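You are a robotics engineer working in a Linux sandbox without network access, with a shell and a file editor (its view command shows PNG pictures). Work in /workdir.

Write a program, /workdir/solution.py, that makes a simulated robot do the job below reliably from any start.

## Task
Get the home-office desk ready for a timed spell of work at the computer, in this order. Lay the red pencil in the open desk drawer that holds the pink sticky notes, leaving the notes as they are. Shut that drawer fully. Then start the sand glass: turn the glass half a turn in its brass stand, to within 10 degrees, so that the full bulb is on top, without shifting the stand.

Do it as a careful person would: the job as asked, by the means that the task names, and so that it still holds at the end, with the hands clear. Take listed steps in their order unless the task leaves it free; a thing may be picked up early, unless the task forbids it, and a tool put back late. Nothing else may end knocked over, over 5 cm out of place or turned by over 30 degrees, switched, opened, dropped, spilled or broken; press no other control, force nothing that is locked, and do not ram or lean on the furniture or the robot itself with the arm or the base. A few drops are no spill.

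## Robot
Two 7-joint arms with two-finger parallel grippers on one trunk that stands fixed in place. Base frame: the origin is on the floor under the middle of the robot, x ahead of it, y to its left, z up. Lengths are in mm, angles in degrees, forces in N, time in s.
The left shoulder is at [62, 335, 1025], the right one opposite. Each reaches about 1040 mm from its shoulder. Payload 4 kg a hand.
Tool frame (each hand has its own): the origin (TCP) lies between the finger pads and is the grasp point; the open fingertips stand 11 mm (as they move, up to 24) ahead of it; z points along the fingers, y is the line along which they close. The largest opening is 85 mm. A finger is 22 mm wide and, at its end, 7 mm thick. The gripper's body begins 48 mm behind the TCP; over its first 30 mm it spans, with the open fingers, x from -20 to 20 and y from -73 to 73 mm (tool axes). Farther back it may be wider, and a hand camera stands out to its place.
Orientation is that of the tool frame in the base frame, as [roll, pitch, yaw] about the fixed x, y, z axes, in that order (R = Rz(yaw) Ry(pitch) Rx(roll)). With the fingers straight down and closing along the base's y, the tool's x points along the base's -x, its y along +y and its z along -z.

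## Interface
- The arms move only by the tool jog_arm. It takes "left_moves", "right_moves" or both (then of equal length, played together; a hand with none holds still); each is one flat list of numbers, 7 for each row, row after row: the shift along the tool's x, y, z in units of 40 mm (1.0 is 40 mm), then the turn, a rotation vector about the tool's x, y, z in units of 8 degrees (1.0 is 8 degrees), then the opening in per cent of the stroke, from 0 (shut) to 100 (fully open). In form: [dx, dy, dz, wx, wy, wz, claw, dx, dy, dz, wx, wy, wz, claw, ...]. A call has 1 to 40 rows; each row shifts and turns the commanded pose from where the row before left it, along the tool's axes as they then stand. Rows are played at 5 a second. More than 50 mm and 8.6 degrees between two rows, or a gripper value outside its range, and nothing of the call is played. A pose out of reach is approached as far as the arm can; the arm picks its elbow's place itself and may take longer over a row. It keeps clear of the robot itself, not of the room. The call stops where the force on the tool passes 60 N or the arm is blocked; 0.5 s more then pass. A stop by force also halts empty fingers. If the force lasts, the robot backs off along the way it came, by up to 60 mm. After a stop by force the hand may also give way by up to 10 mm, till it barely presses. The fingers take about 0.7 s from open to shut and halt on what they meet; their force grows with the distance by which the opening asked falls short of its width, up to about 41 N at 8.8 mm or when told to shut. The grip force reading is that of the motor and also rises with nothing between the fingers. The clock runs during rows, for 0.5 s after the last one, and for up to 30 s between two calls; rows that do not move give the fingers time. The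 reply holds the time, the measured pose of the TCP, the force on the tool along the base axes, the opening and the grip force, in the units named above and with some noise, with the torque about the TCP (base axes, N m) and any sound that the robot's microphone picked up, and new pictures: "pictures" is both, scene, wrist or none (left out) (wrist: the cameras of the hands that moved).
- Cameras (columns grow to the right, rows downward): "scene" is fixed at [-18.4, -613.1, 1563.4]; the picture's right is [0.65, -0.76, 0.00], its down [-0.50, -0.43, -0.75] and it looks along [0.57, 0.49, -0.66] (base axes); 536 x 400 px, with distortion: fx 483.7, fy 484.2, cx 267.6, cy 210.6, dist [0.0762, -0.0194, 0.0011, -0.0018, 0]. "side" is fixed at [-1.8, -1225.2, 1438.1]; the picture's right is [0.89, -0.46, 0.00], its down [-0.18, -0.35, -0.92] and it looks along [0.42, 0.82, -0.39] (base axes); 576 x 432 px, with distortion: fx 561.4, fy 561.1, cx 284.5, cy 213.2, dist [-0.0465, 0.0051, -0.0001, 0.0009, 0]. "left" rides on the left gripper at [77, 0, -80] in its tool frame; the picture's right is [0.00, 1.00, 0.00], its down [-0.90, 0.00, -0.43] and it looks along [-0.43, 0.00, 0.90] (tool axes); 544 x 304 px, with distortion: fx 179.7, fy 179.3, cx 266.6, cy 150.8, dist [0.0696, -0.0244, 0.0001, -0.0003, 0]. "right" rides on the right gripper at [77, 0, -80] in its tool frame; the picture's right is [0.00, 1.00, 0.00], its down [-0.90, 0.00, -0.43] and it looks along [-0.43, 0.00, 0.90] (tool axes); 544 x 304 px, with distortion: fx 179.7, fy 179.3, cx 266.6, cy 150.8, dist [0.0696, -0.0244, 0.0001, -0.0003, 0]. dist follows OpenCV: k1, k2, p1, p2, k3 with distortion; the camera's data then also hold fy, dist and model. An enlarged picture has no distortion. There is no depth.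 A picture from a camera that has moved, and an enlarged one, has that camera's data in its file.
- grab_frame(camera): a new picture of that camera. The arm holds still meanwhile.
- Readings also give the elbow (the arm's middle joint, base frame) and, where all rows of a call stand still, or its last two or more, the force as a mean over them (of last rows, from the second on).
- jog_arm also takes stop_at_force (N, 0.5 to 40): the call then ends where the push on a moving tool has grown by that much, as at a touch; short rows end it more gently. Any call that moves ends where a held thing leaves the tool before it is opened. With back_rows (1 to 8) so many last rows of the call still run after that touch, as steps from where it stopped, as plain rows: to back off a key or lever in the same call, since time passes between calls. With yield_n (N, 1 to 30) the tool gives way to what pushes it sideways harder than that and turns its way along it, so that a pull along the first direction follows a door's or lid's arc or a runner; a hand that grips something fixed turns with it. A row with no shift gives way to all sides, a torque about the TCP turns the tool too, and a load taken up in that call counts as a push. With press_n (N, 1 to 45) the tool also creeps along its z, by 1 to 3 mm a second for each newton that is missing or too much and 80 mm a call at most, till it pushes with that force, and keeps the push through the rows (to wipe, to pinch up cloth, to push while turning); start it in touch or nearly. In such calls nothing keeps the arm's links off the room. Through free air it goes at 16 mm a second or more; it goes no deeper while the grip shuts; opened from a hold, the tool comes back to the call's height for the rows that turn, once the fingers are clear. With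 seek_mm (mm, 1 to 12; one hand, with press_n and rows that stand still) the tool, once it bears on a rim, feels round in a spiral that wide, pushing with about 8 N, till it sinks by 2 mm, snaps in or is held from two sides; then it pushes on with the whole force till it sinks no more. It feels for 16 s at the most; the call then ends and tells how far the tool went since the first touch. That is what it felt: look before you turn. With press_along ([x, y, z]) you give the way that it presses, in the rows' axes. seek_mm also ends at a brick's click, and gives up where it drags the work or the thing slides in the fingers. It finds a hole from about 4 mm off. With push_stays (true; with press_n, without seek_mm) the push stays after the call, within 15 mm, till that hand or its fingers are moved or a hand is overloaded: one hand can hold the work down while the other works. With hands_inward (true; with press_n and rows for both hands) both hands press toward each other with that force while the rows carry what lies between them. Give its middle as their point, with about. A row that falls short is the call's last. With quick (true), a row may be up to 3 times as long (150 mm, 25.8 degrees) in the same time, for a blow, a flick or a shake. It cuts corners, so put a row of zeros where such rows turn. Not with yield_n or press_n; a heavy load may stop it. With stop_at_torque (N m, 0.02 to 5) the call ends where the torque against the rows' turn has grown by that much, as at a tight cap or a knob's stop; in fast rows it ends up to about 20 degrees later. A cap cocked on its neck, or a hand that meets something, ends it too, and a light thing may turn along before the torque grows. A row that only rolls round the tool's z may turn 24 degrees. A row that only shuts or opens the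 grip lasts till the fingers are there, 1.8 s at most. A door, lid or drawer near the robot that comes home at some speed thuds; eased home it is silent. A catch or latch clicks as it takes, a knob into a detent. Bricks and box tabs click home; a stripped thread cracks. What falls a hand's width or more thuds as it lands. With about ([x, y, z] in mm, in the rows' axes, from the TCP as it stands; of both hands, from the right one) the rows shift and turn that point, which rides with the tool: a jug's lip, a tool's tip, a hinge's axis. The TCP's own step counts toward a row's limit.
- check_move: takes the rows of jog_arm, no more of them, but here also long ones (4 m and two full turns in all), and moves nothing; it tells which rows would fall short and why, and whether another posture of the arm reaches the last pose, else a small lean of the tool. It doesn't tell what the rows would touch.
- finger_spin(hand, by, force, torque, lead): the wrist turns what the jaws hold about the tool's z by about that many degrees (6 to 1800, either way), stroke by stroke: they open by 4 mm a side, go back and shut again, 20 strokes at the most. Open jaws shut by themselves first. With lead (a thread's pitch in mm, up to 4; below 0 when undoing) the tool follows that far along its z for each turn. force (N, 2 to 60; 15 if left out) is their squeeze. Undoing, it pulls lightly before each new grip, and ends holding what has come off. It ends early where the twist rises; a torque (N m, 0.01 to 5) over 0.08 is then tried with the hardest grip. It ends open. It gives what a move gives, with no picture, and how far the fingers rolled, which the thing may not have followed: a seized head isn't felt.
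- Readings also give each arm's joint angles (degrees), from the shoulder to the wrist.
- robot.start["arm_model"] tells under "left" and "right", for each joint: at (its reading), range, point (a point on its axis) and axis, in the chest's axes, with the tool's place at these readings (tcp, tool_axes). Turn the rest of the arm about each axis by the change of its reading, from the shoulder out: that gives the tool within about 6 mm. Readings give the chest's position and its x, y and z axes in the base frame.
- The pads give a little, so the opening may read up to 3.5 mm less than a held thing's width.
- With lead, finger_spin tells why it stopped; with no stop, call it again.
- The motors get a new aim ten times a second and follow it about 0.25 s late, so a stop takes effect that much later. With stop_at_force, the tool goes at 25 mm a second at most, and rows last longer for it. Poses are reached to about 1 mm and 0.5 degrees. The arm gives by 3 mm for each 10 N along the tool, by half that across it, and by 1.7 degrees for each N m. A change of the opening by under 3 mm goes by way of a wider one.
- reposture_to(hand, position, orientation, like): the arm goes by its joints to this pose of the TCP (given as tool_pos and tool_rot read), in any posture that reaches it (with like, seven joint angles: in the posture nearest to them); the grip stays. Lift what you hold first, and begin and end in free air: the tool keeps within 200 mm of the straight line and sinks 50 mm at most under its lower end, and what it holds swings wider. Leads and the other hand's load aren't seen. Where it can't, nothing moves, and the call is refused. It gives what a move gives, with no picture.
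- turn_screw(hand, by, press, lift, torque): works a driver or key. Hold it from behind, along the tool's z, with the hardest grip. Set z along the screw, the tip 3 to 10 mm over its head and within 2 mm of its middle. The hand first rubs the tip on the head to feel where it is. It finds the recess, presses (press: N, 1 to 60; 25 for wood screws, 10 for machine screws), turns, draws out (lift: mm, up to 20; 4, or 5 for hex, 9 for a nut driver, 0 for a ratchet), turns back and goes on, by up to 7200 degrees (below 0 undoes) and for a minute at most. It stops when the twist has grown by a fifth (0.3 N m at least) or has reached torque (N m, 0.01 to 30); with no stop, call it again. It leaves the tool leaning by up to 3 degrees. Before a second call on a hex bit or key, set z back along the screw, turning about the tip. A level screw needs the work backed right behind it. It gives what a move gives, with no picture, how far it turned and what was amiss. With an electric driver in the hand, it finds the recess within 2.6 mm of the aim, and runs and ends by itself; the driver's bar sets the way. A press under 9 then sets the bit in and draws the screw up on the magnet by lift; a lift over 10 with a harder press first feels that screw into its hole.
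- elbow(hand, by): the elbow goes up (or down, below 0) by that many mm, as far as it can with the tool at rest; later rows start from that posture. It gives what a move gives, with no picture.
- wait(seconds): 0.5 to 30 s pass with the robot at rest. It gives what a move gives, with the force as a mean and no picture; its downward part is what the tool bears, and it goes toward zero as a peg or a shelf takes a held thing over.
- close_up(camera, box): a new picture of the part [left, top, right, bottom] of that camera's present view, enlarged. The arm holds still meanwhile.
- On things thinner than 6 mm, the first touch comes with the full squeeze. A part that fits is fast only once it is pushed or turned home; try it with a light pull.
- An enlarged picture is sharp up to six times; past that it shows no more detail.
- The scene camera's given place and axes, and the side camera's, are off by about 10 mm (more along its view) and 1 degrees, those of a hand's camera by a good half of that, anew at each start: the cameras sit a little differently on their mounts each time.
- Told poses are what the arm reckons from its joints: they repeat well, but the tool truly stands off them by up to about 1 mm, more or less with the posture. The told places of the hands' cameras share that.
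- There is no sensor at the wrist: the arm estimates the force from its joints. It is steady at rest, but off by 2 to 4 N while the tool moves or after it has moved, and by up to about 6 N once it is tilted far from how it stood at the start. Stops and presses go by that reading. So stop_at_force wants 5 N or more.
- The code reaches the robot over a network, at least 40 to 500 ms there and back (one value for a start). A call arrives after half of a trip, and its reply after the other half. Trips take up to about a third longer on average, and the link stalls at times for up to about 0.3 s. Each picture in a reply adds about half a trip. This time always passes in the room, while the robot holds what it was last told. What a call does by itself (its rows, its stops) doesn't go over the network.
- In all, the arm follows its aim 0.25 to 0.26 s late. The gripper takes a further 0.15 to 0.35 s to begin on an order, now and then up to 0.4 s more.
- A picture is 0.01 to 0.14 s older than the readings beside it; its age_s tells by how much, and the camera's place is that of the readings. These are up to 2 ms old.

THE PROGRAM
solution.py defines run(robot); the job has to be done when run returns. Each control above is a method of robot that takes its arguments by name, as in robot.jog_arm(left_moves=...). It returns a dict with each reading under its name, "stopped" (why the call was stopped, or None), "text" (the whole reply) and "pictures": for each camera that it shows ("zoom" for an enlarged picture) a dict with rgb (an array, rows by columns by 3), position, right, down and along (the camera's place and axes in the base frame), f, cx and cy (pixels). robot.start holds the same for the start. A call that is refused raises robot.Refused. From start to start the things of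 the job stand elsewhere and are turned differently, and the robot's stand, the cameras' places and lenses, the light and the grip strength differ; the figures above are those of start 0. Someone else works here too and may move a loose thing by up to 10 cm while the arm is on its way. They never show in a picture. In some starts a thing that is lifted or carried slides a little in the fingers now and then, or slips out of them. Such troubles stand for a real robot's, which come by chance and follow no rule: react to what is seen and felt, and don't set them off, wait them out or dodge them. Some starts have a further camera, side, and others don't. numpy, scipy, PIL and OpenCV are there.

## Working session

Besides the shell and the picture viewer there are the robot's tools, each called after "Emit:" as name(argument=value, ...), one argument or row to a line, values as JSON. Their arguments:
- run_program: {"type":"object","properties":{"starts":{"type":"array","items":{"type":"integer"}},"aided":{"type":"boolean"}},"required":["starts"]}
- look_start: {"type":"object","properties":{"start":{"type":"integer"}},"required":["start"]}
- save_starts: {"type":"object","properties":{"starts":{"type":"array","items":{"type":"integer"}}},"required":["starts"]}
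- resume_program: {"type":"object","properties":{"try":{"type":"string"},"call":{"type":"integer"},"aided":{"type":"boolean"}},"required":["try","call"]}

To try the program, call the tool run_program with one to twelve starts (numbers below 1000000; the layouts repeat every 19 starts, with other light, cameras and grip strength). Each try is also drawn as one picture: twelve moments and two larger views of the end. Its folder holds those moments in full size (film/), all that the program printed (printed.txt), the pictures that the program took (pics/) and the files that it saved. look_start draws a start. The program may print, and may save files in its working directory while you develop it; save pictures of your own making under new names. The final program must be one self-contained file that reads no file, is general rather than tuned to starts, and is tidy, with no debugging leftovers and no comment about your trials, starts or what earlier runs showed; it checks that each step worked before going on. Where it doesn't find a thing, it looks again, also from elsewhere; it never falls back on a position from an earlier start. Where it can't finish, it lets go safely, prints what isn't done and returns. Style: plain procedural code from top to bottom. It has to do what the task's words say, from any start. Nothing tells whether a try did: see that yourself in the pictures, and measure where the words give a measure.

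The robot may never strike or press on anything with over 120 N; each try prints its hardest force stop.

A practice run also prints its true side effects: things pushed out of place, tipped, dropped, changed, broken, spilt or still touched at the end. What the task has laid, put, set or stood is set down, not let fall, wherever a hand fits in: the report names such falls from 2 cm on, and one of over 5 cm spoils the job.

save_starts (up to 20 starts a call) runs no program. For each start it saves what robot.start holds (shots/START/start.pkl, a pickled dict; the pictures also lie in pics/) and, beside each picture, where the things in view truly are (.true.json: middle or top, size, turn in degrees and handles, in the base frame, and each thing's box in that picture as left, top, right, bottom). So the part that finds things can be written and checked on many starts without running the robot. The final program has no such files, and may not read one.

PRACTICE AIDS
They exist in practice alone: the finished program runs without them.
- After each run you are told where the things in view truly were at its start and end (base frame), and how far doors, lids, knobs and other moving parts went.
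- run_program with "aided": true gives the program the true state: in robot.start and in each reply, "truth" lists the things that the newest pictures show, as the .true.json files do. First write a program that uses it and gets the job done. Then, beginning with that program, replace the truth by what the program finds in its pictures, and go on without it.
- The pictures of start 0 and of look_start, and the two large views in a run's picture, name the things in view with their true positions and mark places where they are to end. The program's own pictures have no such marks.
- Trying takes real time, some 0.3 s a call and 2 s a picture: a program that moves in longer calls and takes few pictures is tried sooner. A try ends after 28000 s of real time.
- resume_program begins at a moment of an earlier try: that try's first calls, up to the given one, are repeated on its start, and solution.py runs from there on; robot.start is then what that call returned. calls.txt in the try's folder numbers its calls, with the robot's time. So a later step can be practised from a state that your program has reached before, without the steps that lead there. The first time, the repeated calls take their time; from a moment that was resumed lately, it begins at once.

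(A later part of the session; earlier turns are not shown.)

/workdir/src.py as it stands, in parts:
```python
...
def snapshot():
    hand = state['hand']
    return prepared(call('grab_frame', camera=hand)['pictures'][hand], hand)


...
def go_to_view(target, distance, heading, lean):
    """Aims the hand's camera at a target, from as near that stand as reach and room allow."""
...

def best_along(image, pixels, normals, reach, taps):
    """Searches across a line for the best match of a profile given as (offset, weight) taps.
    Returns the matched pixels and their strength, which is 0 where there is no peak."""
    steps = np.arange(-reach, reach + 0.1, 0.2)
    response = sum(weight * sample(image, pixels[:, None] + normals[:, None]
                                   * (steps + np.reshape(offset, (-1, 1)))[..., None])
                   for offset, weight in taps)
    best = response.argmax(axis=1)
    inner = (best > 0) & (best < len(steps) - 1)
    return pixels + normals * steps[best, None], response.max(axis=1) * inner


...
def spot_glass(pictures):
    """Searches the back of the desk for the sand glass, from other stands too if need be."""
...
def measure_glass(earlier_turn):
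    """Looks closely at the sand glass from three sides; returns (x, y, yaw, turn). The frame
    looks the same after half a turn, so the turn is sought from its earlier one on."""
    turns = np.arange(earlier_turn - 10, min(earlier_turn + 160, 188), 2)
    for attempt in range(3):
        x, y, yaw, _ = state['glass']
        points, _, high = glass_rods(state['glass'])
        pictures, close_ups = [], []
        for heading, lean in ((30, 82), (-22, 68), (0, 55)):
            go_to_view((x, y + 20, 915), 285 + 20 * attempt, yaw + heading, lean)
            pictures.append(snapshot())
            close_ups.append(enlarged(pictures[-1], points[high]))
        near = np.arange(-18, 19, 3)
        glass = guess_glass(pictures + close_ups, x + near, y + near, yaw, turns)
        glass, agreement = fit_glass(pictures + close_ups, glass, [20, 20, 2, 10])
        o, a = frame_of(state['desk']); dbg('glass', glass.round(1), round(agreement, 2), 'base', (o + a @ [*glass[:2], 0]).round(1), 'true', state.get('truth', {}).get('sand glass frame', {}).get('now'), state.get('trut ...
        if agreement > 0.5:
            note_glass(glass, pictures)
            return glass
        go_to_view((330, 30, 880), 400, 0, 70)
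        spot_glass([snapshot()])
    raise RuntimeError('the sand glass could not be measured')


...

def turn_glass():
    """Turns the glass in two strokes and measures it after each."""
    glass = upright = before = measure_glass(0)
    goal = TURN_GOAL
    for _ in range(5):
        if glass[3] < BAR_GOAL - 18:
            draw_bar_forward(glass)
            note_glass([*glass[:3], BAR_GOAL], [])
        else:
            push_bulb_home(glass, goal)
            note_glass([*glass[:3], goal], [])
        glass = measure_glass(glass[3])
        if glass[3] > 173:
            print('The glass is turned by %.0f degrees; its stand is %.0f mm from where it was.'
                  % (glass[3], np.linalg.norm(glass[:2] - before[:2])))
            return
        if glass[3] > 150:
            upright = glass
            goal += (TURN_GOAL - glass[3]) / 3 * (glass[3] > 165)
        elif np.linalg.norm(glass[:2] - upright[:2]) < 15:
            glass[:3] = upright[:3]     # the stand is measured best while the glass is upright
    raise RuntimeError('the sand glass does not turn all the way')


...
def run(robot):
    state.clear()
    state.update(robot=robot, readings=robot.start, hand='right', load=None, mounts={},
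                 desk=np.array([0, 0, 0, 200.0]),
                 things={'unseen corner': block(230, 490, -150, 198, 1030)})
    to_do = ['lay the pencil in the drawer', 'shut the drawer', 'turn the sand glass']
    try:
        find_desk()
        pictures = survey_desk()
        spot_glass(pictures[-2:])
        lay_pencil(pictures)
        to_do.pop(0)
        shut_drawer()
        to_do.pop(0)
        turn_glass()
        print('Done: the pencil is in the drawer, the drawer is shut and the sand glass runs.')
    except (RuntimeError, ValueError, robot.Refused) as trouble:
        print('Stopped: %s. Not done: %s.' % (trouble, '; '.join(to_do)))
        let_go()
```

Emit:
run_program(
  starts=[4009,5834,7621,9940,12183,14616,16859,19254,21459,23930],
)

```text
start 4009: the program ran to its end; ended at 209 s after 118 calls; force stops 0; side effects: none; picture: runs/019_start4009/film.png
truly, at the start (base frame, mm): pencil middle [547.0, -220.0, 754.0], turned -82.0 degrees; left desk drawer floor top [505.0, -247.0, 637.0], turned -90.0 degrees; left desk drawer middle [505.0, -247.0, 656.0], slid to 200.0 (shut 0.0, open 320.0); sand glass frame middle [904.0, -148.0, 895.0], turned to 0.0 degrees (shut 0.0, open 180.0)
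truly, at the end (base frame, mm): pencil middle [675.0, -322.0, 641.0], turned 0.0 degrees; left desk drawer middle [705.0, -247.0, 656.0], slid to -0.0 (shut 0.0, open 320.0); sand glass frame middle [904.0, -148.0, 895.0], turned to 177.6 degrees (shut 0.0, open 180.0); potted succulent middle [836.0, -228.0, 810.0], turned -90.0 degrees; sand glass middle [904.0, -136.0, 828.0], turned -90.0 degrees; computer screen middle [912.0, -518.0, 1015.0], turned to -0.0 degrees (shut 0.0, open 18.0); dishwasher sign middle [416.0, 716.0, 738.0], turned -90.0 degrees; sticky notes middle [720.0, -166.0, 642.0], turned -73.0 degrees; sign slider middle [411.0, 754.0, 738.0], slid to -0.0 (shut 0.0, open 76.0); one key middle [706.0, -450.0, 761.0], slid to -0.0 (shut 0.0, open 2.0); esc key middle [726.0, -455.0, 761.0], slid to -0.0 (shut 0.0, open 2.0); tab key middle [685.0, -455.0, 761.0], slid to -0.0 (shut 0.0, open 2.0)
truly, parts that move: left desk drawer slides from 0 (shut) to 320 (open) mm: 200 at the start, -0 to 200 on the way, -0 at the end; sand glass frame turns from 0 (shut) to 180 (open) degrees: 0 at the start, 0 to 177.6 on the way, 177.6 at the end; sign slider slides from 0 (shut) to 76 (open) mm: -0 at the start, -0 to -0 on the way, -0 at the end; ctrl key slides from 0 (shut) to 2 (open) mm: -0 at the start, -0 to -0 on the way, -0 at the end; alt key slides from 0 (shut) to 2 (open) mm: -0 at the start, -0 to -0 on the way, -0 at the end; shift key slides from 0 (shut) to 2 (open) mm: -0 at the start, -0 to -0 on the way, -0 at the end; caps key slides from 0 (shut) to 2 (open) mm: -0 at the start, -0 to -0 on the way, -0 at the end; z key slides from 0 (shut) to 2 (open) mm: -0 at the start, -0 to -0 on the way, -0 at the end
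The glass is turned by 178 degrees; its stand is 1 mm from where it was.
Done: the pencil is in the drawer, the drawer is shut and the sand glass runs.

start 5834: the program ran to its end; ended at 190 s after 106 calls; force stops 0; side effects: none; picture: runs/019_start5834/film.png
truly, at the start (base frame, mm): pencil middle [666.0, 414.0, 754.0], turned -159.0 degrees; left desk drawer floor top [496.0, 289.0, 637.0], turned -45.0 degrees; left desk drawer middle [496.0, 289.0, 656.0], slid to 200.0 (shut 0.0, open 320.0); sand glass frame middle [739.0, 637.0, 895.0], turned to 0.0 degrees (shut 0.0, open 180.0)
truly, at the end (base frame, mm): pencil middle [660.0, 342.0, 641.0], turned -135.0 degrees; left desk drawer middle [638.0, 430.0, 656.0], slid to -0.0 (shut 0.0, open 320.0); sand glass frame middle [738.0, 638.0, 895.0], turned to 177.9 degrees (shut 0.0, open 180.0); potted succulent middle [748.0, 532.0, 810.0], turned -45.0 degrees; sand glass middle [730.0, 646.0, 828.0], turned -43.0 degrees; computer screen middle [976.0, 385.0, 1015.0], turned to -0.0 degrees (shut 0.0, open 18.0); sticky notes middle [591.0, 498.0, 642.0], turned -28.0 degrees; esc key middle [800.0, 298.0, 761.0], slid to -0.0 (shut 0.0, open 2.0); one key middle [782.0, 287.0, 761.0], slid to -0.0 (shut 0.0, open 2.0); tab key middle [771.0, 269.0, 761.0], slid to -0.0 (shut 0.0, open 2.0); two key middle [796.0, 273.0, 761.0], slid to -0.0 (shut 0.0, open 2.0); caps key middle [758.0, 253.0, 761.0], slid to -0.0 (shut 0.0, open 2.0); function one key middle [817.0, 281.0, 761.0], slid to -0.0 (shut 0.0, open 2.0)
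truly, parts that move: left desk drawer slides from 0 (shut) to 320 (open) mm: 200 at the start, -0 to 200 on the way, -0 at the end; sand glass frame turns from 0 (shut) to 180 (open) degrees: 0 at the start, 0 to 177.9 on the way, 177.9 at the end; ctrl key slides from 0 (shut) to 2 (open) mm: -0 at the start, -0 to -0 on the way, -0 at the end; alt key slides from 0 (shut) to 2 (open) mm: -0 at the start, -0 to -0 on the way, -0 at the end; shift key slides from 0 (shut) to 2 (open) mm: -0 at the start, -0 to -0 on the way, -0 at the end; caps key slides from 0 (shut) to 2 (open) mm: -0 at the start, -0 to -0 on the way, -0 at the end; z key slides from 0 (shut) to 2 (open) mm: -0 at the start, -0 to -0 on the way, -0 at the end; tab key slides from 0 (shut) to 2 (open) mm: -0 at the start, -0 to -0 on the way, -0 at the end
The glass is turned by 178 degrees; its stand is 6 mm from where it was.
Done: the pencil is in the drawer, the drawer is shut and the sand glass runs.

start 7621: the program ran to its end; ended at 215 s after 118 calls; force stops 0; side effects: none; picture: runs/019_start7621/film.png
truly, at the start (base frame, mm): pencil middle [615.0, -76.0, 754.0], turned -136.0 degrees; left desk drawer floor top [455.0, 3.0, 637.0], turned -90.0 degrees; left desk drawer middle [455.0, 3.0, 656.0], slid to 200.0 (shut 0.0, open 320.0); sand glass frame middle [854.0, 100.0, 895.0], turned to 0.0 degrees (shut 0.0, open 180.0); ctrl key middle [574.0, -202.0, 761.0], slid to -0.0 (shut 0.0, open 2.0); alt key middle [574.0, -227.0, 761.0], slid to -0.0 (shut 0.0, open 2.0); shift key middle [594.0, -212.0, 761.0], slid to -0.0 (shut 0.0, open 2.0); caps key middle [615.0, -207.0, 761.0], slid to -0.0 (shut 0.0, open 2.0); z key middle [594.0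, -244.0, 761.0], slid to -0.0 (shut 0.0, open 2.0); a key middle [615.0, -234.0, 761.0], slid to -0.0 (shut 0.0, open 2.0); tab key middle [635.0, -205.0, 761.0], slid to -0.0 (shut 0.0, open 2.0); x key middle [594.0, -263.0, 761.0], slid to -0.0 (shut 0.0, open 2.0); s key middle [615.0, -254.0, 761.0], slid to -0.0 (shut 0.0, open 2.0); q key middle [635.0, -229.0, 761.0], slid to -0.0 (shut 0.0, open 2.0); one key middle [656.0, -200.0, 761.0], slid to -0.0 (shut 0.0, open 2.0); space key middle [574.0, -292.0, 761.0], slid to -0.0 (shut 0.0, open 2.0)
truly, at the end (base frame, mm): pencil middle [609.0, -75.0, 641.0], turned -180.0 degrees; left desk drawer middle [655.0, 3.0, 656.0], slid to -0.0 (shut 0.0, open 320.0); sand glass frame middle [854.0, 100.0, 895.0], turned to 178.7 degrees (shut 0.0, open 180.0); potted succulent middle [786.0, 20.0, 810.0], turned -90.0 degrees; sand glass middle [854.0, 112.0, 828.0], turned -90.0 degrees; computer screen middle [862.0, -268.0, 1015.0], turned to -0.0 degrees (shut 0.0, open 18.0); one key middle [656.0, -200.0, 761.0], slid to -0.0 (shut 0.0, open 2.0); esc key middle [676.0, -205.0, 761.0], slid to -0.0 (shut 0.0, open 2.0); number pad clear key middle [574.0, -509.0, 761.0], slid to -0.0 (shut 0.0, open 2.0); tab key middle [635.0, -205.0, 761.0], slid to -0.0 (shut 0.0, open 2.0)
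truly, parts that move: left desk drawer slides from 0 (shut) to 320 (open) mm: 200 at the start, -0 to 200 on the way, -0 at the end; sand glass frame turns from 0 (shut) to 180 (open) degrees: 0 at the start, 0 to 178.7 on the way, 178.7 at the end; ctrl key slides from 0 (shut) to 2 (open) mm: -0 at the start, -0 to -0 on the way, -0 at the end; alt key slides from 0 (shut) to 2 (open) mm: -0 at the start, -0 to -0 on the way, -0 at the end; shift key slides from 0 (shut) to 2 (open) mm: -0 at the start, -0 to -0 on the way, -0 at the end; caps key slides from 0 (shut) to 2 (open) mm: -0 at the start, -0 to -0 on the way, -0 at the end; z key slides from 0 (shut) to 2 (open) mm: -0 at the start, -0 to -0 on the way, -0 at the end; a key slides from 0 (shut) to 2 (open) mm: -0 at the start, -0 to -0 on the way, -0 at the end
The glass is turned by 179 degrees; its stand is 2 mm from where it was.
Done: the pencil is in the drawer, the drawer is shut and the sand glass runs.

start 9940: the program ran to its end; ended at 239 s after 118 calls; force stops 0; side effects: none; picture: runs/019_start9940/film.png
truly, at the start (base frame, mm): pencil middle [702.0, -446.0, 754.0], turned 11.0 degrees; left desk drawer floor top [555.0, -297.0, 637.0], turned -90.0 degrees; left desk drawer middle [555.0, -297.0, 656.0], slid to 200.0 (shut 0.0, open 320.0); sand glass frame middle [922.0, -223.0, 895.0], turned to 0.0 degrees (shut 0.0, open 180.0)
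truly, at the end (base frame, mm): pencil middle [723.0, -372.0, 641.0], turned 0.0 degrees; left desk drawer middle [755.0, -297.0, 656.0], slid to -0.0 (shut 0.0, open 320.0); sand glass frame middle [922.0, -223.0, 895.0], turned to 176.7 degrees (shut 0.0, open 180.0); potted succulent middle [854.0, -303.0, 810.0], turned -90.0 degrees; sand glass middle [922.0, -211.0, 828.0], turned -90.0 degrees; computer screen middle [962.0, -568.0, 1015.0], turned to -0.0 degrees (shut 0.0, open 18.0); sticky notes middle [770.0, -216.0, 642.0], turned -73.0 degrees; dishwasher sign middle [466.0, 666.0, 738.0], turned -90.0 degrees; one key middle [756.0, -500.0, 761.0], slid to -0.0 (shut 0.0, open 2.0); esc key middle [776.0, -505.0, 761.0], slid to -0.0 (shut 0.0, open 2.0); sign slider middle [461.0, 704.0, 738.0], slid to -0.0 (shut 0.0, open 76.0); tab key middle [735.0, -505.0, 761.0], slid to -0.0 (shut 0.0, open 2.0); caps key middle [715.0, -507.0, 761.0], slid to -0.0 (shut 0.0, open 2.0); two key middle [756.0, -519.0, 761.0], slid to -0.0 (shut 0.0, open 2.0); sticky notes middle [690.0, -300.0, 642.0], turned -90.0 degrees; ctrl key middle [674.0, -502.0, 761.0], slid to -0.0 (shut 0.0, open 2.0)
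truly, parts that move: left desk drawer slides from 0 (shut) to 320 (open) mm: 200 at the start, -0 to 200 on the way, -0 at the end; sand glass frame turns from 0 (shut) to 180 (open) degrees: 0 at the start, 0 to 176.7 on the way, 176.7 at the end; sign slider slides from 0 (shut) to 76 (open) mm: -0 at the start, -0 to -0 on the way, -0 at the end; ctrl key slides from 0 (shut) to 2 (open) mm: -0 at the start, -0 to -0 on the way, -0 at the end; alt key slides from 0 (shut) to 2 (open) mm: -0 at the start, -0 to -0 on the way, -0 at the end; shift key slides from 0 (shut) to 2 (open) mm: -0 at the start, -0 to -0 on the way, -0 at the end; caps key slides from 0 (shut) to 2 (open) mm: -0 at the start, -0 to -0 on the way, -0 at the end; z key slides from 0 (shut) to 2 (open) mm: -0 at the start, -0 to -0 on the way, -0 at the end
The glass is turned by 177 degrees; its stand is 2 mm from where it was.
Done: the pencil is in the drawer, the drawer is shut and the sand glass runs.

start 12183: the program ran to its end; ended at 194 s after 119 calls; force stops 0; side effects: none; picture: runs/019_start12183/film.png
truly, at the start (base frame, mm): pencil middle [887.0, 103.0, 754.0], turned -111.0 degrees; left desk drawer floor top [744.0, 41.0, 637.0], turned -45.0 degrees; left desk drawer middle [744.0, 42.0, 656.0], slid to 200.0 (shut 0.0, open 320.0); sand glass frame middle [973.0, 376.0, 895.0], turned to 0.0 degrees (shut 0.0, open 180.0)
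truly, at the end (base frame, mm): pencil middle [914.0, 89.0, 641.0], turned -135.0 degrees; left desk drawer floor top [885.0, 183.0, 637.0], turned -45.0 degrees; left desk drawer middle [885.0, 183.0, 656.0], slid to -0.0 (shut 0.0, open 320.0); sand glass frame middle [973.0, 376.0, 895.0], turned to 177.6 degrees (shut 0.0, open 180.0); potted succulent middle [982.0, 271.0, 810.0], turned -45.0 degrees; sand glass middle [965.0, 384.0, 828.0], turned -45.0 degrees; computer screen middle [1223.0, 137.0, 1015.0], turned to -0.0 degrees (shut 0.0, open 18.0); sticky notes middle [838.0, 251.0, 642.0], turned -28.0 degrees; one key middle [1029.0, 40.0, 761.0], slid to -0.0 (shut 0.0, open 2.0); esc key middle [1047.0, 51.0, 761.0], slid to -0.0 (shut 0.0, open 2.0); tab key middle [1018.0, 22.0, 761.0], slid to -0.0 (shut 0.0, open 2.0); two key middle [1043.0, 26.0, 761.0], slid to -0.0 (shut 0.0, open 2.0); caps key middle [1006.0, 6.0, 761.0], slid to -0.0 (shut 0.0, open 2.0); function one key middle [1065.0, 34.0, 761.0], slid to -0.0 (shut 0.0, open 2.0); shift key middle [995.0, -12.0, 761.0], slid to -0.0 (shut 0.0, open 2.0); ctrl key middle [973.0, -20.0, 761.0], slid to -0.0 (shut 0.0, open 2.0)
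truly, parts that move: left desk drawer slides from 0 (shut) to 320 (open) mm: 200 at the start, -0 to 200 on the way, -0 at the end; sand glass frame turns from 0 (shut) to 180 (open) degrees: 0 at the start, 0 to 177.6 on the way, 177.6 at the end; ctrl key slides from 0 (shut) to 2 (open) mm: -0 at the start, -0 to -0 on the way, -0 at the end; alt key slides from 0 (shut) to 2 (open) mm: -0 at the start, -0 to -0 on the way, -0 at the end; shift key slides from 0 (shut) to 2 (open) mm: -0 at the start, -0 to -0 on the way, -0 at the end; caps key slides from 0 (shut) to 2 (open) mm: -0 at the start, -0 to -0 on the way, -0 at the end; z key slides from 0 (shut) to 2 (open) mm: -0 at the start, -0 to -0 on the way, -0 at the end; tab key slides from 0 (shut) to 2 (open) mm: -0 at the start, -0 to -0 on the way, -0 at the end
The glass is turned by 178 degrees; its stand is 1 mm from where it was.
Done: the pencil is in the drawer, the drawer is shut and the sand glass runs.

start 14616: the program ran to its end; ended at 200 s after 120 calls; force stops 0; side effects: none; picture: runs/019_start14616/film.png
truly, at the start (base frame, mm): pencil middle [575.0, -185.0, 754.0], turned -95.0 degrees; left desk drawer floor top [505.0, 53.0, 637.0], turned -90.0 degrees; left desk drawer middle [505.0, 53.0, 656.0], slid to 200.0 (shut 0.0, open 320.0); sand glass frame middle [904.0, 86.0, 895.0], turned to 0.0 degrees (shut 0.0, open 180.0); ctrl key middle [624.0, -152.0, 761.0], slid to -0.0 (shut 0.0, open 2.0); alt key middle [624.0, -177.0, 761.0], slid to -0.0 (shut 0.0, open 2.0); space key middle [624.0, -243.0, 761.0], slid to -0.0 (shut 0.0, open 2.0); shift key middle [644.0, -162.0, 761.0], slid to -0.0 (shut 0.0, open 2.0); z key middle [644.0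, -194.0, 761.0], slid to -0.0 (shut 0.0, open 2.0); x key middle [644.0, -213.0, 761.0], slid to -0.0 (shut 0.0, open 2.0); c key middle [644.0, -233.0, 761.0], slid to -0.0 (shut 0.0, open 2.0); caps key middle [665.0, -157.0, 761.0], slid to -0.0 (shut 0.0, open 2.0); v key middle [644.0, -252.0, 761.0], slid to -0.0 (shut 0.0, open 2.0); a key middle [665.0, -184.0, 761.0], slid to -0.0 (shut 0.0, open 2.0); s key middle [665.0, -204.0, 761.0], slid to -0.0 (shut 0.0, open 2.0); d key middle [665.0, -223.0, 761.0], slid to -0.0 (shut 0.0, open 2.0)
truly, at the end (base frame, mm): pencil middle [675.0, -1.0, 641.0], turned 0.0 degrees; left desk drawer middle [705.0, 53.0, 656.0], slid to -0.0 (shut 0.0, open 320.0); sand glass frame middle [904.0, 86.0, 895.0], turned to 177.7 degrees (shut 0.0, open 180.0); potted succulent middle [836.0, 6.0, 810.0], turned -90.0 degrees; sand glass middle [904.0, 98.0, 828.0], turned -90.0 degrees; computer screen middle [912.0, -218.0, 1015.0], turned to -0.0 degrees (shut 0.0, open 18.0); esc key middle [726.0, -155.0, 761.0], slid to -0.0 (shut 0.0, open 2.0); one key middle [706.0, -150.0, 761.0], slid to -0.0 (shut 0.0, open 2.0); tab key middle [685.0, -155.0, 761.0], slid to -0.0 (shut 0.0, open 2.0); two key middle [706.0, -169.0, 761.0], slid to -0.0 (shut 0.0, open 2.0); caps key middle [665.0, -157.0, 761.0], slid to -0.0 (shut 0.0, open 2.0); function one key middle [726.0, -179.0, 761.0], slid to -0.0 (shut 0.0, open 2.0); sticky notes middle [720.0, 134.0, 642.0], turned -73.0 degrees; q key middle [685.0, -179.0, 761.0], slid to -0.0 (shut 0.0, open 2.0); shift key middle [644.0, -162.0, 761.0], slid to -0.0 (shut 0.0, open 2.0); ctrl key middle [624.0, -152.0, 761.0], slid to -0.0 (shut 0.0, open 2.0)
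truly, parts that move: left desk drawer slides from 0 (shut) to 320 (open) mm: 200 at the start, -0 to 200 on the way, -0 at the end; sand glass frame turns from 0 (shut) to 180 (open) degrees: 0 at the start, 0 to 177.7 on the way, 177.7 at the end; ctrl key slides from 0 (shut) to 2 (open) mm: -0 at the start, -0 to -0 on the way, -0 at the end; alt key slides from 0 (shut) to 2 (open) mm: -0 at the start, -0 to -0 on the way, -0 at the end; space key slides from 0 (shut) to 2 (open) mm: -0 at the start, -0 to -0 on the way, -0 at the end; shift key slides from 0 (shut) to 2 (open) mm: -0 at the start, -0 to -0 on the way, -0 at the end; z key slides from 0 (shut) to 2 (open) mm: -0 at the start, -0 to -0 on the way, -0 at the end; x key slides from 0 (shut) to 2 (open) mm: -0 at the start, -0 to -0 on the way, -0 at the end
The glass is turned by 178 degrees; its stand is 1 mm from where it was.
Done: the pencil is in the drawer, the drawer is shut and the sand glass runs.

start 16859: the program ran to its end; ended at 246 s after 119 calls; force stops 0; side effects: none; picture: runs/019_start16859/film.png
truly, at the start (base frame, mm): pencil middle [638.0, 145.0, 754.0], turned 165.0 degrees; left desk drawer floor top [455.0, 3.0, 637.0], turned -90.0 degrees; left desk drawer middle [455.0, 3.0, 656.0], slid to 200.0 (shut 0.0, open 320.0); sand glass frame middle [854.0, 46.0, 895.0], turned to 0.0 degrees (shut 0.0, open 180.0)
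truly, at the end (base frame, mm): pencil middle [611.0, -78.0, 641.0], turned -180.0 degrees; left desk drawer middle [655.0, 3.0, 656.0], slid to -0.0 (shut 0.0, open 320.0); sand glass frame middle [854.0, 46.0, 895.0], turned to 177.4 degrees (shut 0.0, open 180.0); potted succulent middle [786.0, -34.0, 810.0], turned -90.0 degrees; sand glass middle [854.0, 58.0, 828.0], turned -90.0 degrees; computer screen middle [862.0, -268.0, 1015.0], turned to -0.0 degrees (shut 0.0, open 18.0); esc key middle [676.0, -205.0, 761.0], slid to -0.0 (shut 0.0, open 2.0); one key middle [656.0, -200.0, 761.0], slid to -0.0 (shut 0.0, open 2.0); tab key middle [635.0, -205.0, 761.0], slid to -0.0 (shut 0.0, open 2.0); two key middle [656.0, -219.0, 761.0], slid to -0.0 (shut 0.0, open 2.0); caps key middle [615.0, -207.0, 761.0], slid to -0.0 (shut 0.0, open 2.0); sticky notes middle [670.0, 84.0, 642.0], turned -73.0 degrees; function one key middle [676.0, -229.0, 761.0], slid to -0.0 (shut 0.0, open 2.0); q key middle [635.0, -229.0, 761.0], slid to -0.0 (shut 0.0, open 2.0); shift key middle [594.0, -212.0, 761.0], slid to -0.0 (shut 0.0, open 2.0); ctrl key middle [574.0, -202.0, 761.0], slid to -0.0 (shut 0.0, open 2.0)
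truly, parts that move: left desk drawer slides from 0 (shut) to 320 (open) mm: 200 at the start, -0 to 200 on the way, -0 at the end; sand glass frame turns from 0 (shut) to 180 (open) degrees: 0 at the start, 0 to 177.4 on the way, 177.4 at the end; number pad clear key slides from 0 (shut) to 2 (open) mm: -0 at the start, -0 to -0 on the way, -0 at the end; ctrl key slides from 0 (shut) to 2 (open) mm: -0 at the start, -0 to -0 on the way, -0 at the end; alt key slides from 0 (shut) to 2 (open) mm: -0 at the start, -0 to -0 on the way, -0 at the end; shift key slides from 0 (shut) to 2 (open) mm: -0 at the start, -0 to -0 on the way, -0 at the end; caps key slides from 0 (shut) to 2 (open) mm: -0 at the start, -0 to -0 on the way, -0 at the end; z key slides from 0 (shut) to 2 (open) mm: -0 at the start, -0 to -0 on the way, -0 at the end
The glass is turned by 177 degrees; its stand is 0 mm from where it was.
Done: the pencil is in the drawer, the drawer is shut and the sand glass runs.

start 19254: the program ran to its end; ended at 195 s after 106 calls; force stops 0; side effects: none; picture: runs/019_start19254/film.png
truly, at the start (base frame, mm): pencil middle [547.0, -77.0, 754.0], turned -21.0 degrees; left desk drawer floor top [455.0, 3.0, 637.0], turned -90.0 degrees; left desk drawer middle [455.0, 3.0, 656.0], slid to 200.0 (shut 0.0, open 320.0); sand glass frame middle [854.0, 46.0, 895.0], turned to 0.0 degrees (shut 0.0, open 180.0); ctrl key middle [574.0, -202.0, 761.0], slid to -0.0 (shut 0.0, open 2.0); alt key middle [574.0, -227.0, 761.0], slid to -0.0 (shut 0.0, open 2.0); shift key middle [594.0, -212.0, 761.0], slid to -0.0 (shut 0.0, open 2.0); caps key middle [615.0, -207.0, 761.0], slid to -0.0 (shut 0.0, open 2.0); z key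 middle [594.0, -244.0, 761.0], slid to -0.0 (shut 0.0, open 2.0); a key middle [615.0, -234.0, 761.0], slid to -0.0 (shut 0.0, open 2.0); x key middle [594.0, -263.0, 761.0], slid to -0.0 (shut 0.0, open 2.0); tab key middle [635.0, -205.0, 761.0], slid to -0.0 (shut 0.0, open 2.0); space key middle [574.0, -292.0, 761.0], slid to -0.0 (shut 0.0, open 2.0); s key middle [615.0, -254.0, 761.0], slid to -0.0 (shut 0.0, open 2.0); c key middle [594.0, -283.0, 761.0], slid to -0.0 (shut 0.0, open 2.0); q key middle [635.0, -229.0, 761.0], slid to -0.0 (shut 0.0, open 2.0)
truly, at the end (base frame, mm): pencil middle [622.0, -74.0, 641.0], turned -1.0 degrees; left desk drawer middle [655.0, 3.0, 656.0], slid to -0.0 (shut 0.0, open 320.0); sand glass frame middle [854.0, 46.0, 895.0], turned to 177.4 degrees (shut 0.0, open 180.0); potted succulent middle [786.0, -34.0, 810.0], turned -90.0 degrees; sand glass middle [854.0, 58.0, 828.0], turned -90.0 degrees; computer screen middle [862.0, -268.0, 1015.0], turned to -0.0 degrees (shut 0.0, open 18.0); esc key middle [676.0, -205.0, 761.0], slid to -0.0 (shut 0.0, open 2.0); one key middle [656.0, -200.0, 761.0], slid to -0.0 (shut 0.0, open 2.0); tab key middle [635.0, -205.0, 761.0], slid to -0.0 (shut 0.0, open 2.0); two key middle [656.0, -219.0, 761.0], slid to -0.0 (shut 0.0, open 2.0); caps key middle [615.0, -207.0, 761.0], slid to -0.0 (shut 0.0, open 2.0); sticky notes middle [670.0, 84.0, 642.0], turned -73.0 degrees; function one key middle [676.0, -229.0, 761.0], slid to -0.0 (shut 0.0, open 2.0); q key middle [635.0, -229.0, 761.0], slid to -0.0 (shut 0.0, open 2.0); shift key middle [594.0, -212.0, 761.0], slid to -0.0 (shut 0.0, open 2.0); ctrl key middle [574.0, -202.0, 761.0], slid to -0.0 (shut 0.0,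 open 2.0)
truly, parts that move: left desk drawer slides from 0 (shut) to 320 (open) mm: 200 at the start, -0 to 200 on the way, -0 at the end; sand glass frame turns from 0 (shut) to 180 (open) degrees: 0 at the start, 0 to 177.4 on the way, 177.4 at the end; ctrl key slides from 0 (shut) to 2 (open) mm: -0 at the start, -0 to -0 on the way, -0 at the end; alt key slides from 0 (shut) to 2 (open) mm: -0 at the start, -0 to -0 on the way, -0 at the end; shift key slides from 0 (shut) to 2 (open) mm: -0 at the start, -0 to -0 on the way, -0 at the end; caps key slides from 0 (shut) to 2 (open) mm: -0 at the start, -0 to -0 on the way, -0 at the end; z key slides from 0 (shut) to 2 (open) mm: -0 at the start, -0 to -0 on the way, -0 at the end; a key slides from 0 (shut) to 2 (open) mm: -0 at the start, -0 to -0 on the way, -0 at the end
The glass is turned by 178 degrees; its stand is 3 mm from where it was.
Done: the pencil is in the drawer, the drawer is shut and the sand glass runs.

start 21459: the program ran to its end; ended at 207 s after 118 calls; force stops 0; side effects: none; picture: runs/019_start21459/film.png
truly, at the start (base frame, mm): pencil middle [734.0, 219.0, 754.0], turned -86.0 degrees; left desk drawer floor top [555.0, 103.0, 637.0], turned -90.0 degrees; left desk drawer middle [555.0, 103.0, 656.0], slid to 200.0 (shut 0.0, open 320.0); sand glass frame middle [936.0, 177.0, 895.0], turned to 0.0 degrees (shut 0.0, open 180.0)
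truly, at the end (base frame, mm): pencil middle [753.0, 38.0, 641.0], turned -180.0 degrees; left desk drawer middle [755.0, 103.0, 656.0], slid to -0.0 (shut 0.0, open 320.0); sand glass frame middle [936.0, 177.0, 895.0], turned to 177.5 degrees (shut 0.0, open 180.0); potted succulent middle [868.0, 97.0, 810.0], turned -90.0 degrees; sand glass middle [936.0, 189.0, 828.0], turned -90.0 degrees; computer screen middle [962.0, -168.0, 1015.0], turned to -0.0 degrees (shut 0.0, open 18.0); sticky notes middle [770.0, 184.0, 642.0], turned -73.0 degrees; one key middle [756.0, -100.0, 761.0], slid to -0.0 (shut 0.0, open 2.0); esc key middle [776.0, -105.0, 761.0], slid to -0.0 (shut 0.0, open 2.0); tab key middle [735.0, -105.0, 761.0], slid to -0.0 (shut 0.0, open 2.0); caps key middle [715.0, -107.0, 761.0], slid to -0.0 (shut 0.0, open 2.0); two key middle [756.0, -119.0, 761.0], slid to -0.0 (shut 0.0, open 2.0); function one key middle [776.0, -129.0, 761.0], slid to -0.0 (shut 0.0, open 2.0); ctrl key middle [674.0, -102.0, 761.0], slid to -0.0 (shut 0.0, open 2.0); sticky notes middle [690.0, 100.0, 642.0], turned -90.0 degrees; shift key middle [694.0, -112.0, 761.0], slid to -0.0 (shut 0.0, open 2.0)
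truly, parts that move: left desk drawer slides from 0 (shut) to 320 (open) mm: 200 at the start, -0 to 200 on the way, -0 at the end; sand glass frame turns from 0 (shut) to 180 (open) degrees: 0 at the start, 0 to 177.5 on the way, 177.5 at the end; ctrl key slides from 0 (shut) to 2 (open) mm: -0 at the start, -0 to -0 on the way, -0 at the end; alt key slides from 0 (shut) to 2 (open) mm: -0 at the start, -0 to -0 on the way, -0 at the end; shift key slides from 0 (shut) to 2 (open) mm: -0 at the start, -0 to -0 on the way, -0 at the end; caps key slides from 0 (shut) to 2 (open) mm: -0 at the start, -0 to -0 on the way, -0 at the end; z key slides from 0 (shut) to 2 (open) mm: -0 at the start, -0 to -0 on the way, -0 at the end; tab key slides from 0 (shut) to 2 (open) mm: -0 at the start, -0 to -0 on the way, -0 at the end
The glass is turned by 177 degrees; its stand is 0 mm from where it was.
Done: the pencil is in the drawer, the drawer is shut and the sand glass runs.

start 23930: the program ran to its end; ended at 202 s after 106 calls; force stops 0; side effects: none; picture: runs/019_start23930/film.png
truly, at the start (base frame, mm): pencil middle [627.0, -124.0, 754.0], turned -54.0 degrees; left desk drawer floor top [455.0, -97.0, 637.0], turned -90.0 degrees; left desk drawer middle [455.0, -97.0, 656.0], slid to 200.0 (shut 0.0, open 320.0); sand glass frame middle [822.0, -23.0, 895.0], turned to 0.0 degrees (shut 0.0, open 180.0); ctrl key middle [574.0, -302.0, 761.0], slid to -0.0 (shut 0.0, open 2.0); alt key middle [574.0, -327.0, 761.0], slid to -0.0 (shut 0.0, open 2.0); shift key middle [594.0, -312.0, 761.0], slid to -0.0 (shut 0.0, open 2.0); caps key middle [615.0, -307.0, 761.0], slid to -0.0 (shut 0.0, open 2.0); z key middle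 [594.0, -344.0, 761.0], slid to -0.0 (shut 0.0, open 2.0); a key middle [615.0, -334.0, 761.0], slid to -0.0 (shut 0.0, open 2.0); x key middle [594.0, -363.0, 761.0], slid to -0.0 (shut 0.0, open 2.0); tab key middle [635.0, -305.0, 761.0], slid to -0.0 (shut 0.0, open 2.0); space key middle [574.0, -392.0, 761.0], slid to -0.0 (shut 0.0, open 2.0); s key middle [615.0, -354.0, 761.0], slid to -0.0 (shut 0.0, open 2.0); q key middle [635.0, -329.0, 761.0], slid to -0.0 (shut 0.0, open 2.0); c key middle [594.0, -383.0, 761.0], slid to -0.0 (shut 0.0, open 2.0)
truly, at the end (base frame, mm): pencil middle [623.0, -173.0, 641.0], turned 0.0 degrees; left desk drawer middle [655.0, -97.0, 656.0], slid to -0.0 (shut 0.0, open 320.0); sand glass frame middle [822.0, -23.0, 895.0], turned to 177.4 degrees (shut 0.0, open 180.0); potted succulent middle [754.0, -103.0, 810.0], turned -90.0 degrees; dishwasher start button middle [362.0, 696.0, 837.0], slid to -0.0 (shut 0.0, open 2.0); sand glass middle [822.0, -11.0, 828.0], turned -90.0 degrees; dishwasher power button middle [362.0, 756.0, 837.0], slid to -0.0 (shut 0.0, open 2.0); computer screen middle [862.0, -368.0, 1015.0], turned to -0.0 degrees (shut 0.0, open 18.0); sticky notes middle [670.0, -16.0, 642.0], turned -73.0 degrees; one key middle [656.0, -300.0, 761.0], slid to -0.0 (shut 0.0, open 2.0); esc key middle [676.0, -305.0, 761.0], slid to -0.0 (shut 0.0, open 2.0); tab key middle [635.0, -305.0, 761.0], slid to -0.0 (shut 0.0, open 2.0); caps key middle [615.0, -307.0, 761.0], slid to -0.0 (shut 0.0, open 2.0); two key middle [656.0, -319.0, 761.0], slid to -0.0 (shut 0.0, open 2.0); ctrl key middle [574.0, -302.0, 761.0], slid to -0.0 (shut 0.0, open 2.0); function one key middle [676.0, -329.0, 761.0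], slid to -0.0 (shut 0.0, open 2.0)
truly, parts that move: left desk drawer slides from 0 (shut) to 320 (open) mm: 200 at the start, -0 to 200 on the way, -0 at the end; sand glass frame turns from 0 (shut) to 180 (open) degrees: 0 at the start, 0 to 177.4 on the way, 177.4 at the end; ctrl key slides from 0 (shut) to 2 (open) mm: -0 at the start, -0 to -0 on the way, -0 at the end; alt key slides from 0 (shut) to 2 (open) mm: -0 at the start, -0 to -0 on the way, -0 at the end; shift key slides from 0 (shut) to 2 (open) mm: -0 at the start, -0 to -0 on the way, -0 at the end; caps key slides from 0 (shut) to 2 (open) mm: -0 at the start, -0 to -0 on the way, -0 at the end; z key slides from 0 (shut) to 2 (open) mm: -0 at the start, -0 to -0 on the way, -0 at the end; a key slides from 0 (shut) to 2 (open) mm: -0 at the start, -0 to -0 on the way, -0 at the end
The glass is turned by 178 degrees; its stand is 2 mm from where it was.
Done: the pencil is in the drawer, the drawer is shut and the sand glass runs.
```

View /workdir/runs/019_start5834/film.png

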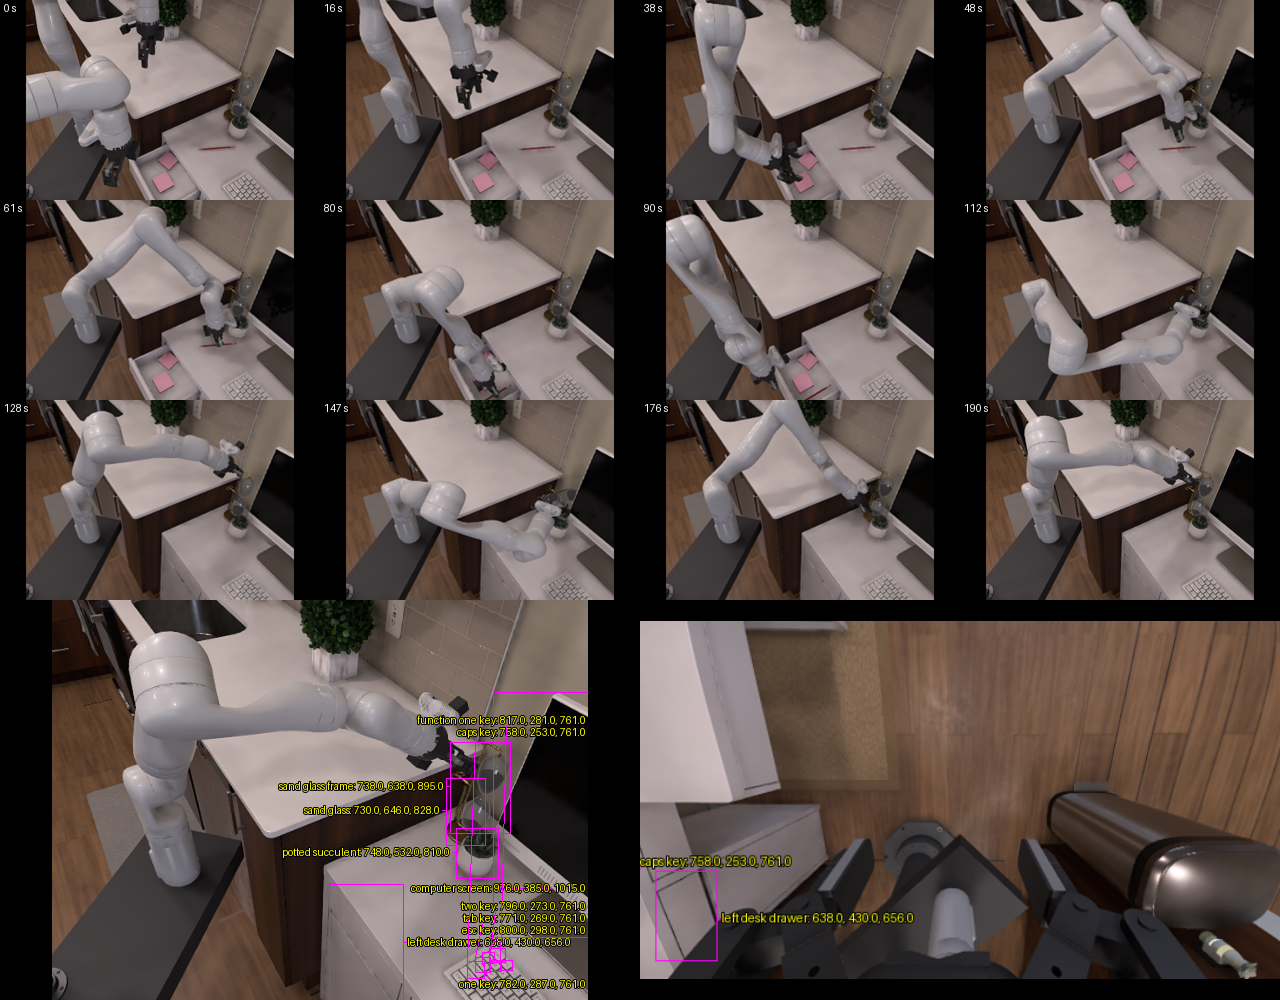

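View /workdir/runs/019_start9940/film.png

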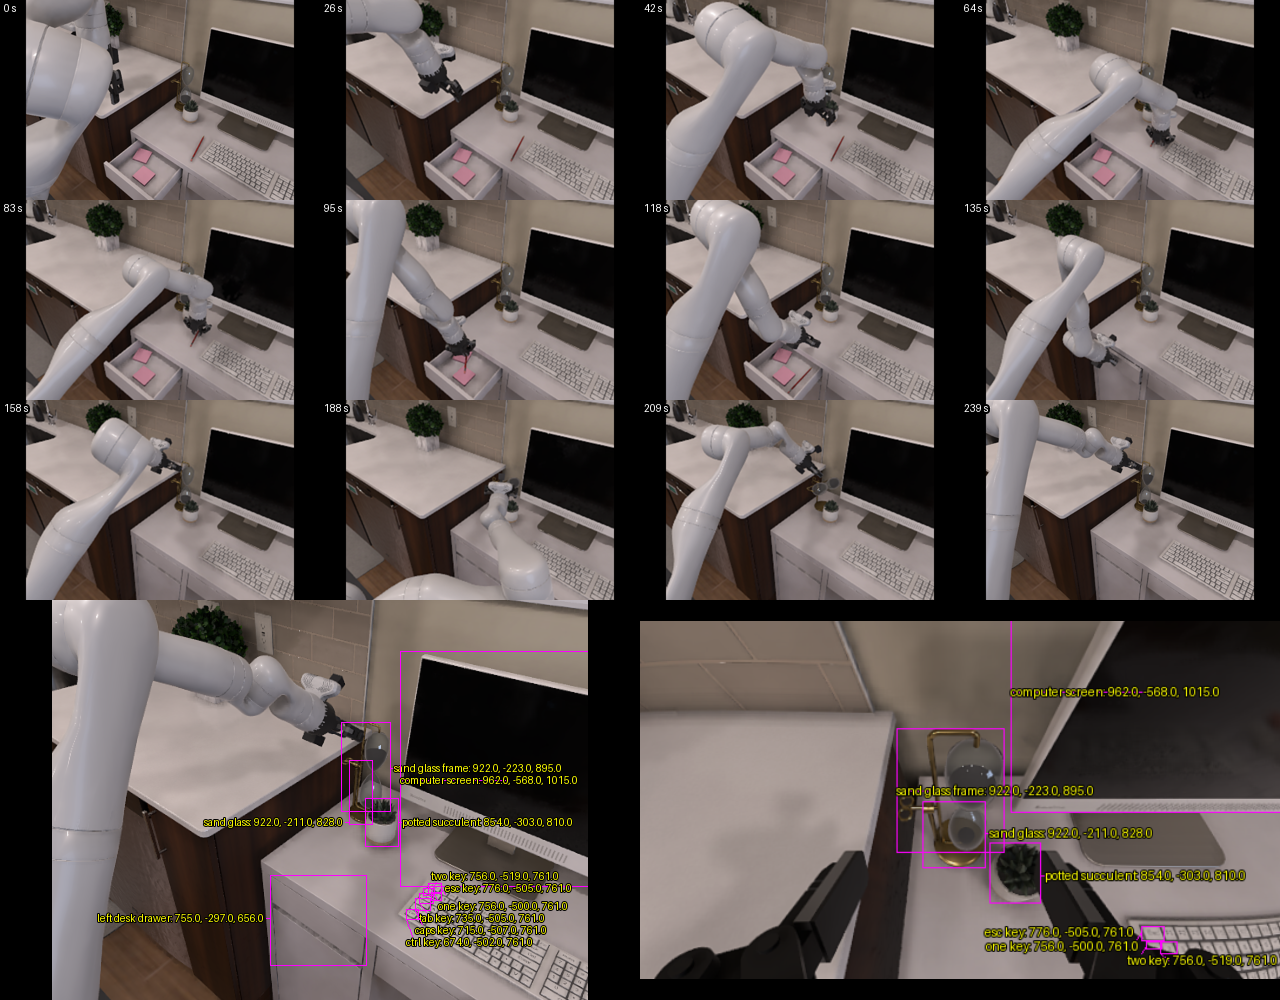

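```bash
cd /workdir && python3 - <<'EOF'
s=open('src.py').read()
old='''        go_to_view((330, 30, 880), 400, 0, 70)
        spot_glass([snapshot()])
'''
assert s.count(old)==1
s=s.replace(old,'''        stand_back()
        spot_glass([snapshot()])
''')
old='''def best_along(image'''
s=s.replace(old,'''def stand_back():
    """Takes the hand to where it is clear of everything and sees the back of the desk."""
    go_to_view((330, 30, 880), 400, 0, 70)


def best_along(image''')
old="""    to_do = ['lay the pencil in the drawer', 'shut the drawer', 'turn the sand glass']
"""
assert old in s
s=s.replace(old,"""    to_do = ['lay the pencil in the drawer', 'shut the drawer', 'turn the sand glass',
             'take the hand away']
""")
old="""        turn_glass()
        print('Done"""
assert old in s
s=s.replace(old,"""        turn_glass()
        to_do.pop(0)
        stand_back()
        print('Done""")
old="""    glass = upright = before = measure_glass(0)
"""
open('src.py','w').write(s)
EOF
grep -v '# DBG' src.py > solution.py && python3 -m py_compile solution.py && awk 'length>100 {print FNR": "length}' solution.py; grep -n -i -E "dbg|truth|open\(|pickle" solution.py; tail -22 solution.py; md5sum solution.py
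python3 -c "
ks=[1381,1499,1613,1747,1871,1999,2129,2251,2383]
print([19*k+l for k,l in zip(ks,range(10,19))])
ks=[3001,5003,7001,9001,11003,15013,20011,30011,40009,50021]
print([19*k+l for k,l in zip(ks,range(0,10))])"
```

```text
def run(robot):
    state.clear()
    state.update(robot=robot, readings=robot.start, hand='right', load=None, mounts={},
                 desk=np.array([0, 0, 0, 200.0]),
                 things={'unseen corner': block(230, 490, -150, 198, 1030)})
    to_do = ['lay the pencil in the drawer', 'shut the drawer', 'turn the sand glass',
             'take the hand away']
    try:
        find_desk()
        pictures = survey_desk()
        spot_glass(pictures[-2:])
        lay_pencil(pictures)
        to_do.pop(0)
        shut_drawer()
        to_do.pop(0)
        turn_glass()
        to_do.pop(0)
        stand_back()
        print('Done: the pencil is in the drawer, the drawer is shut and the sand glass runs.')
    except (RuntimeError, ValueError, robot.Refused) as trouble:
        print('Stopped: %s. Not done: %s.' % (trouble, '; '.join(to_do)))
        let_go()
da8e7eb11f1b970559d97ce8ea853ea4  solution.py
[26249, 28492, 30659, 33206, 35563, 37996, 40467, 42786, 45295]
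[57019, 95058, 133021, 171022, 209061, 285252, 380215, 570216, 760179, 950408]
```

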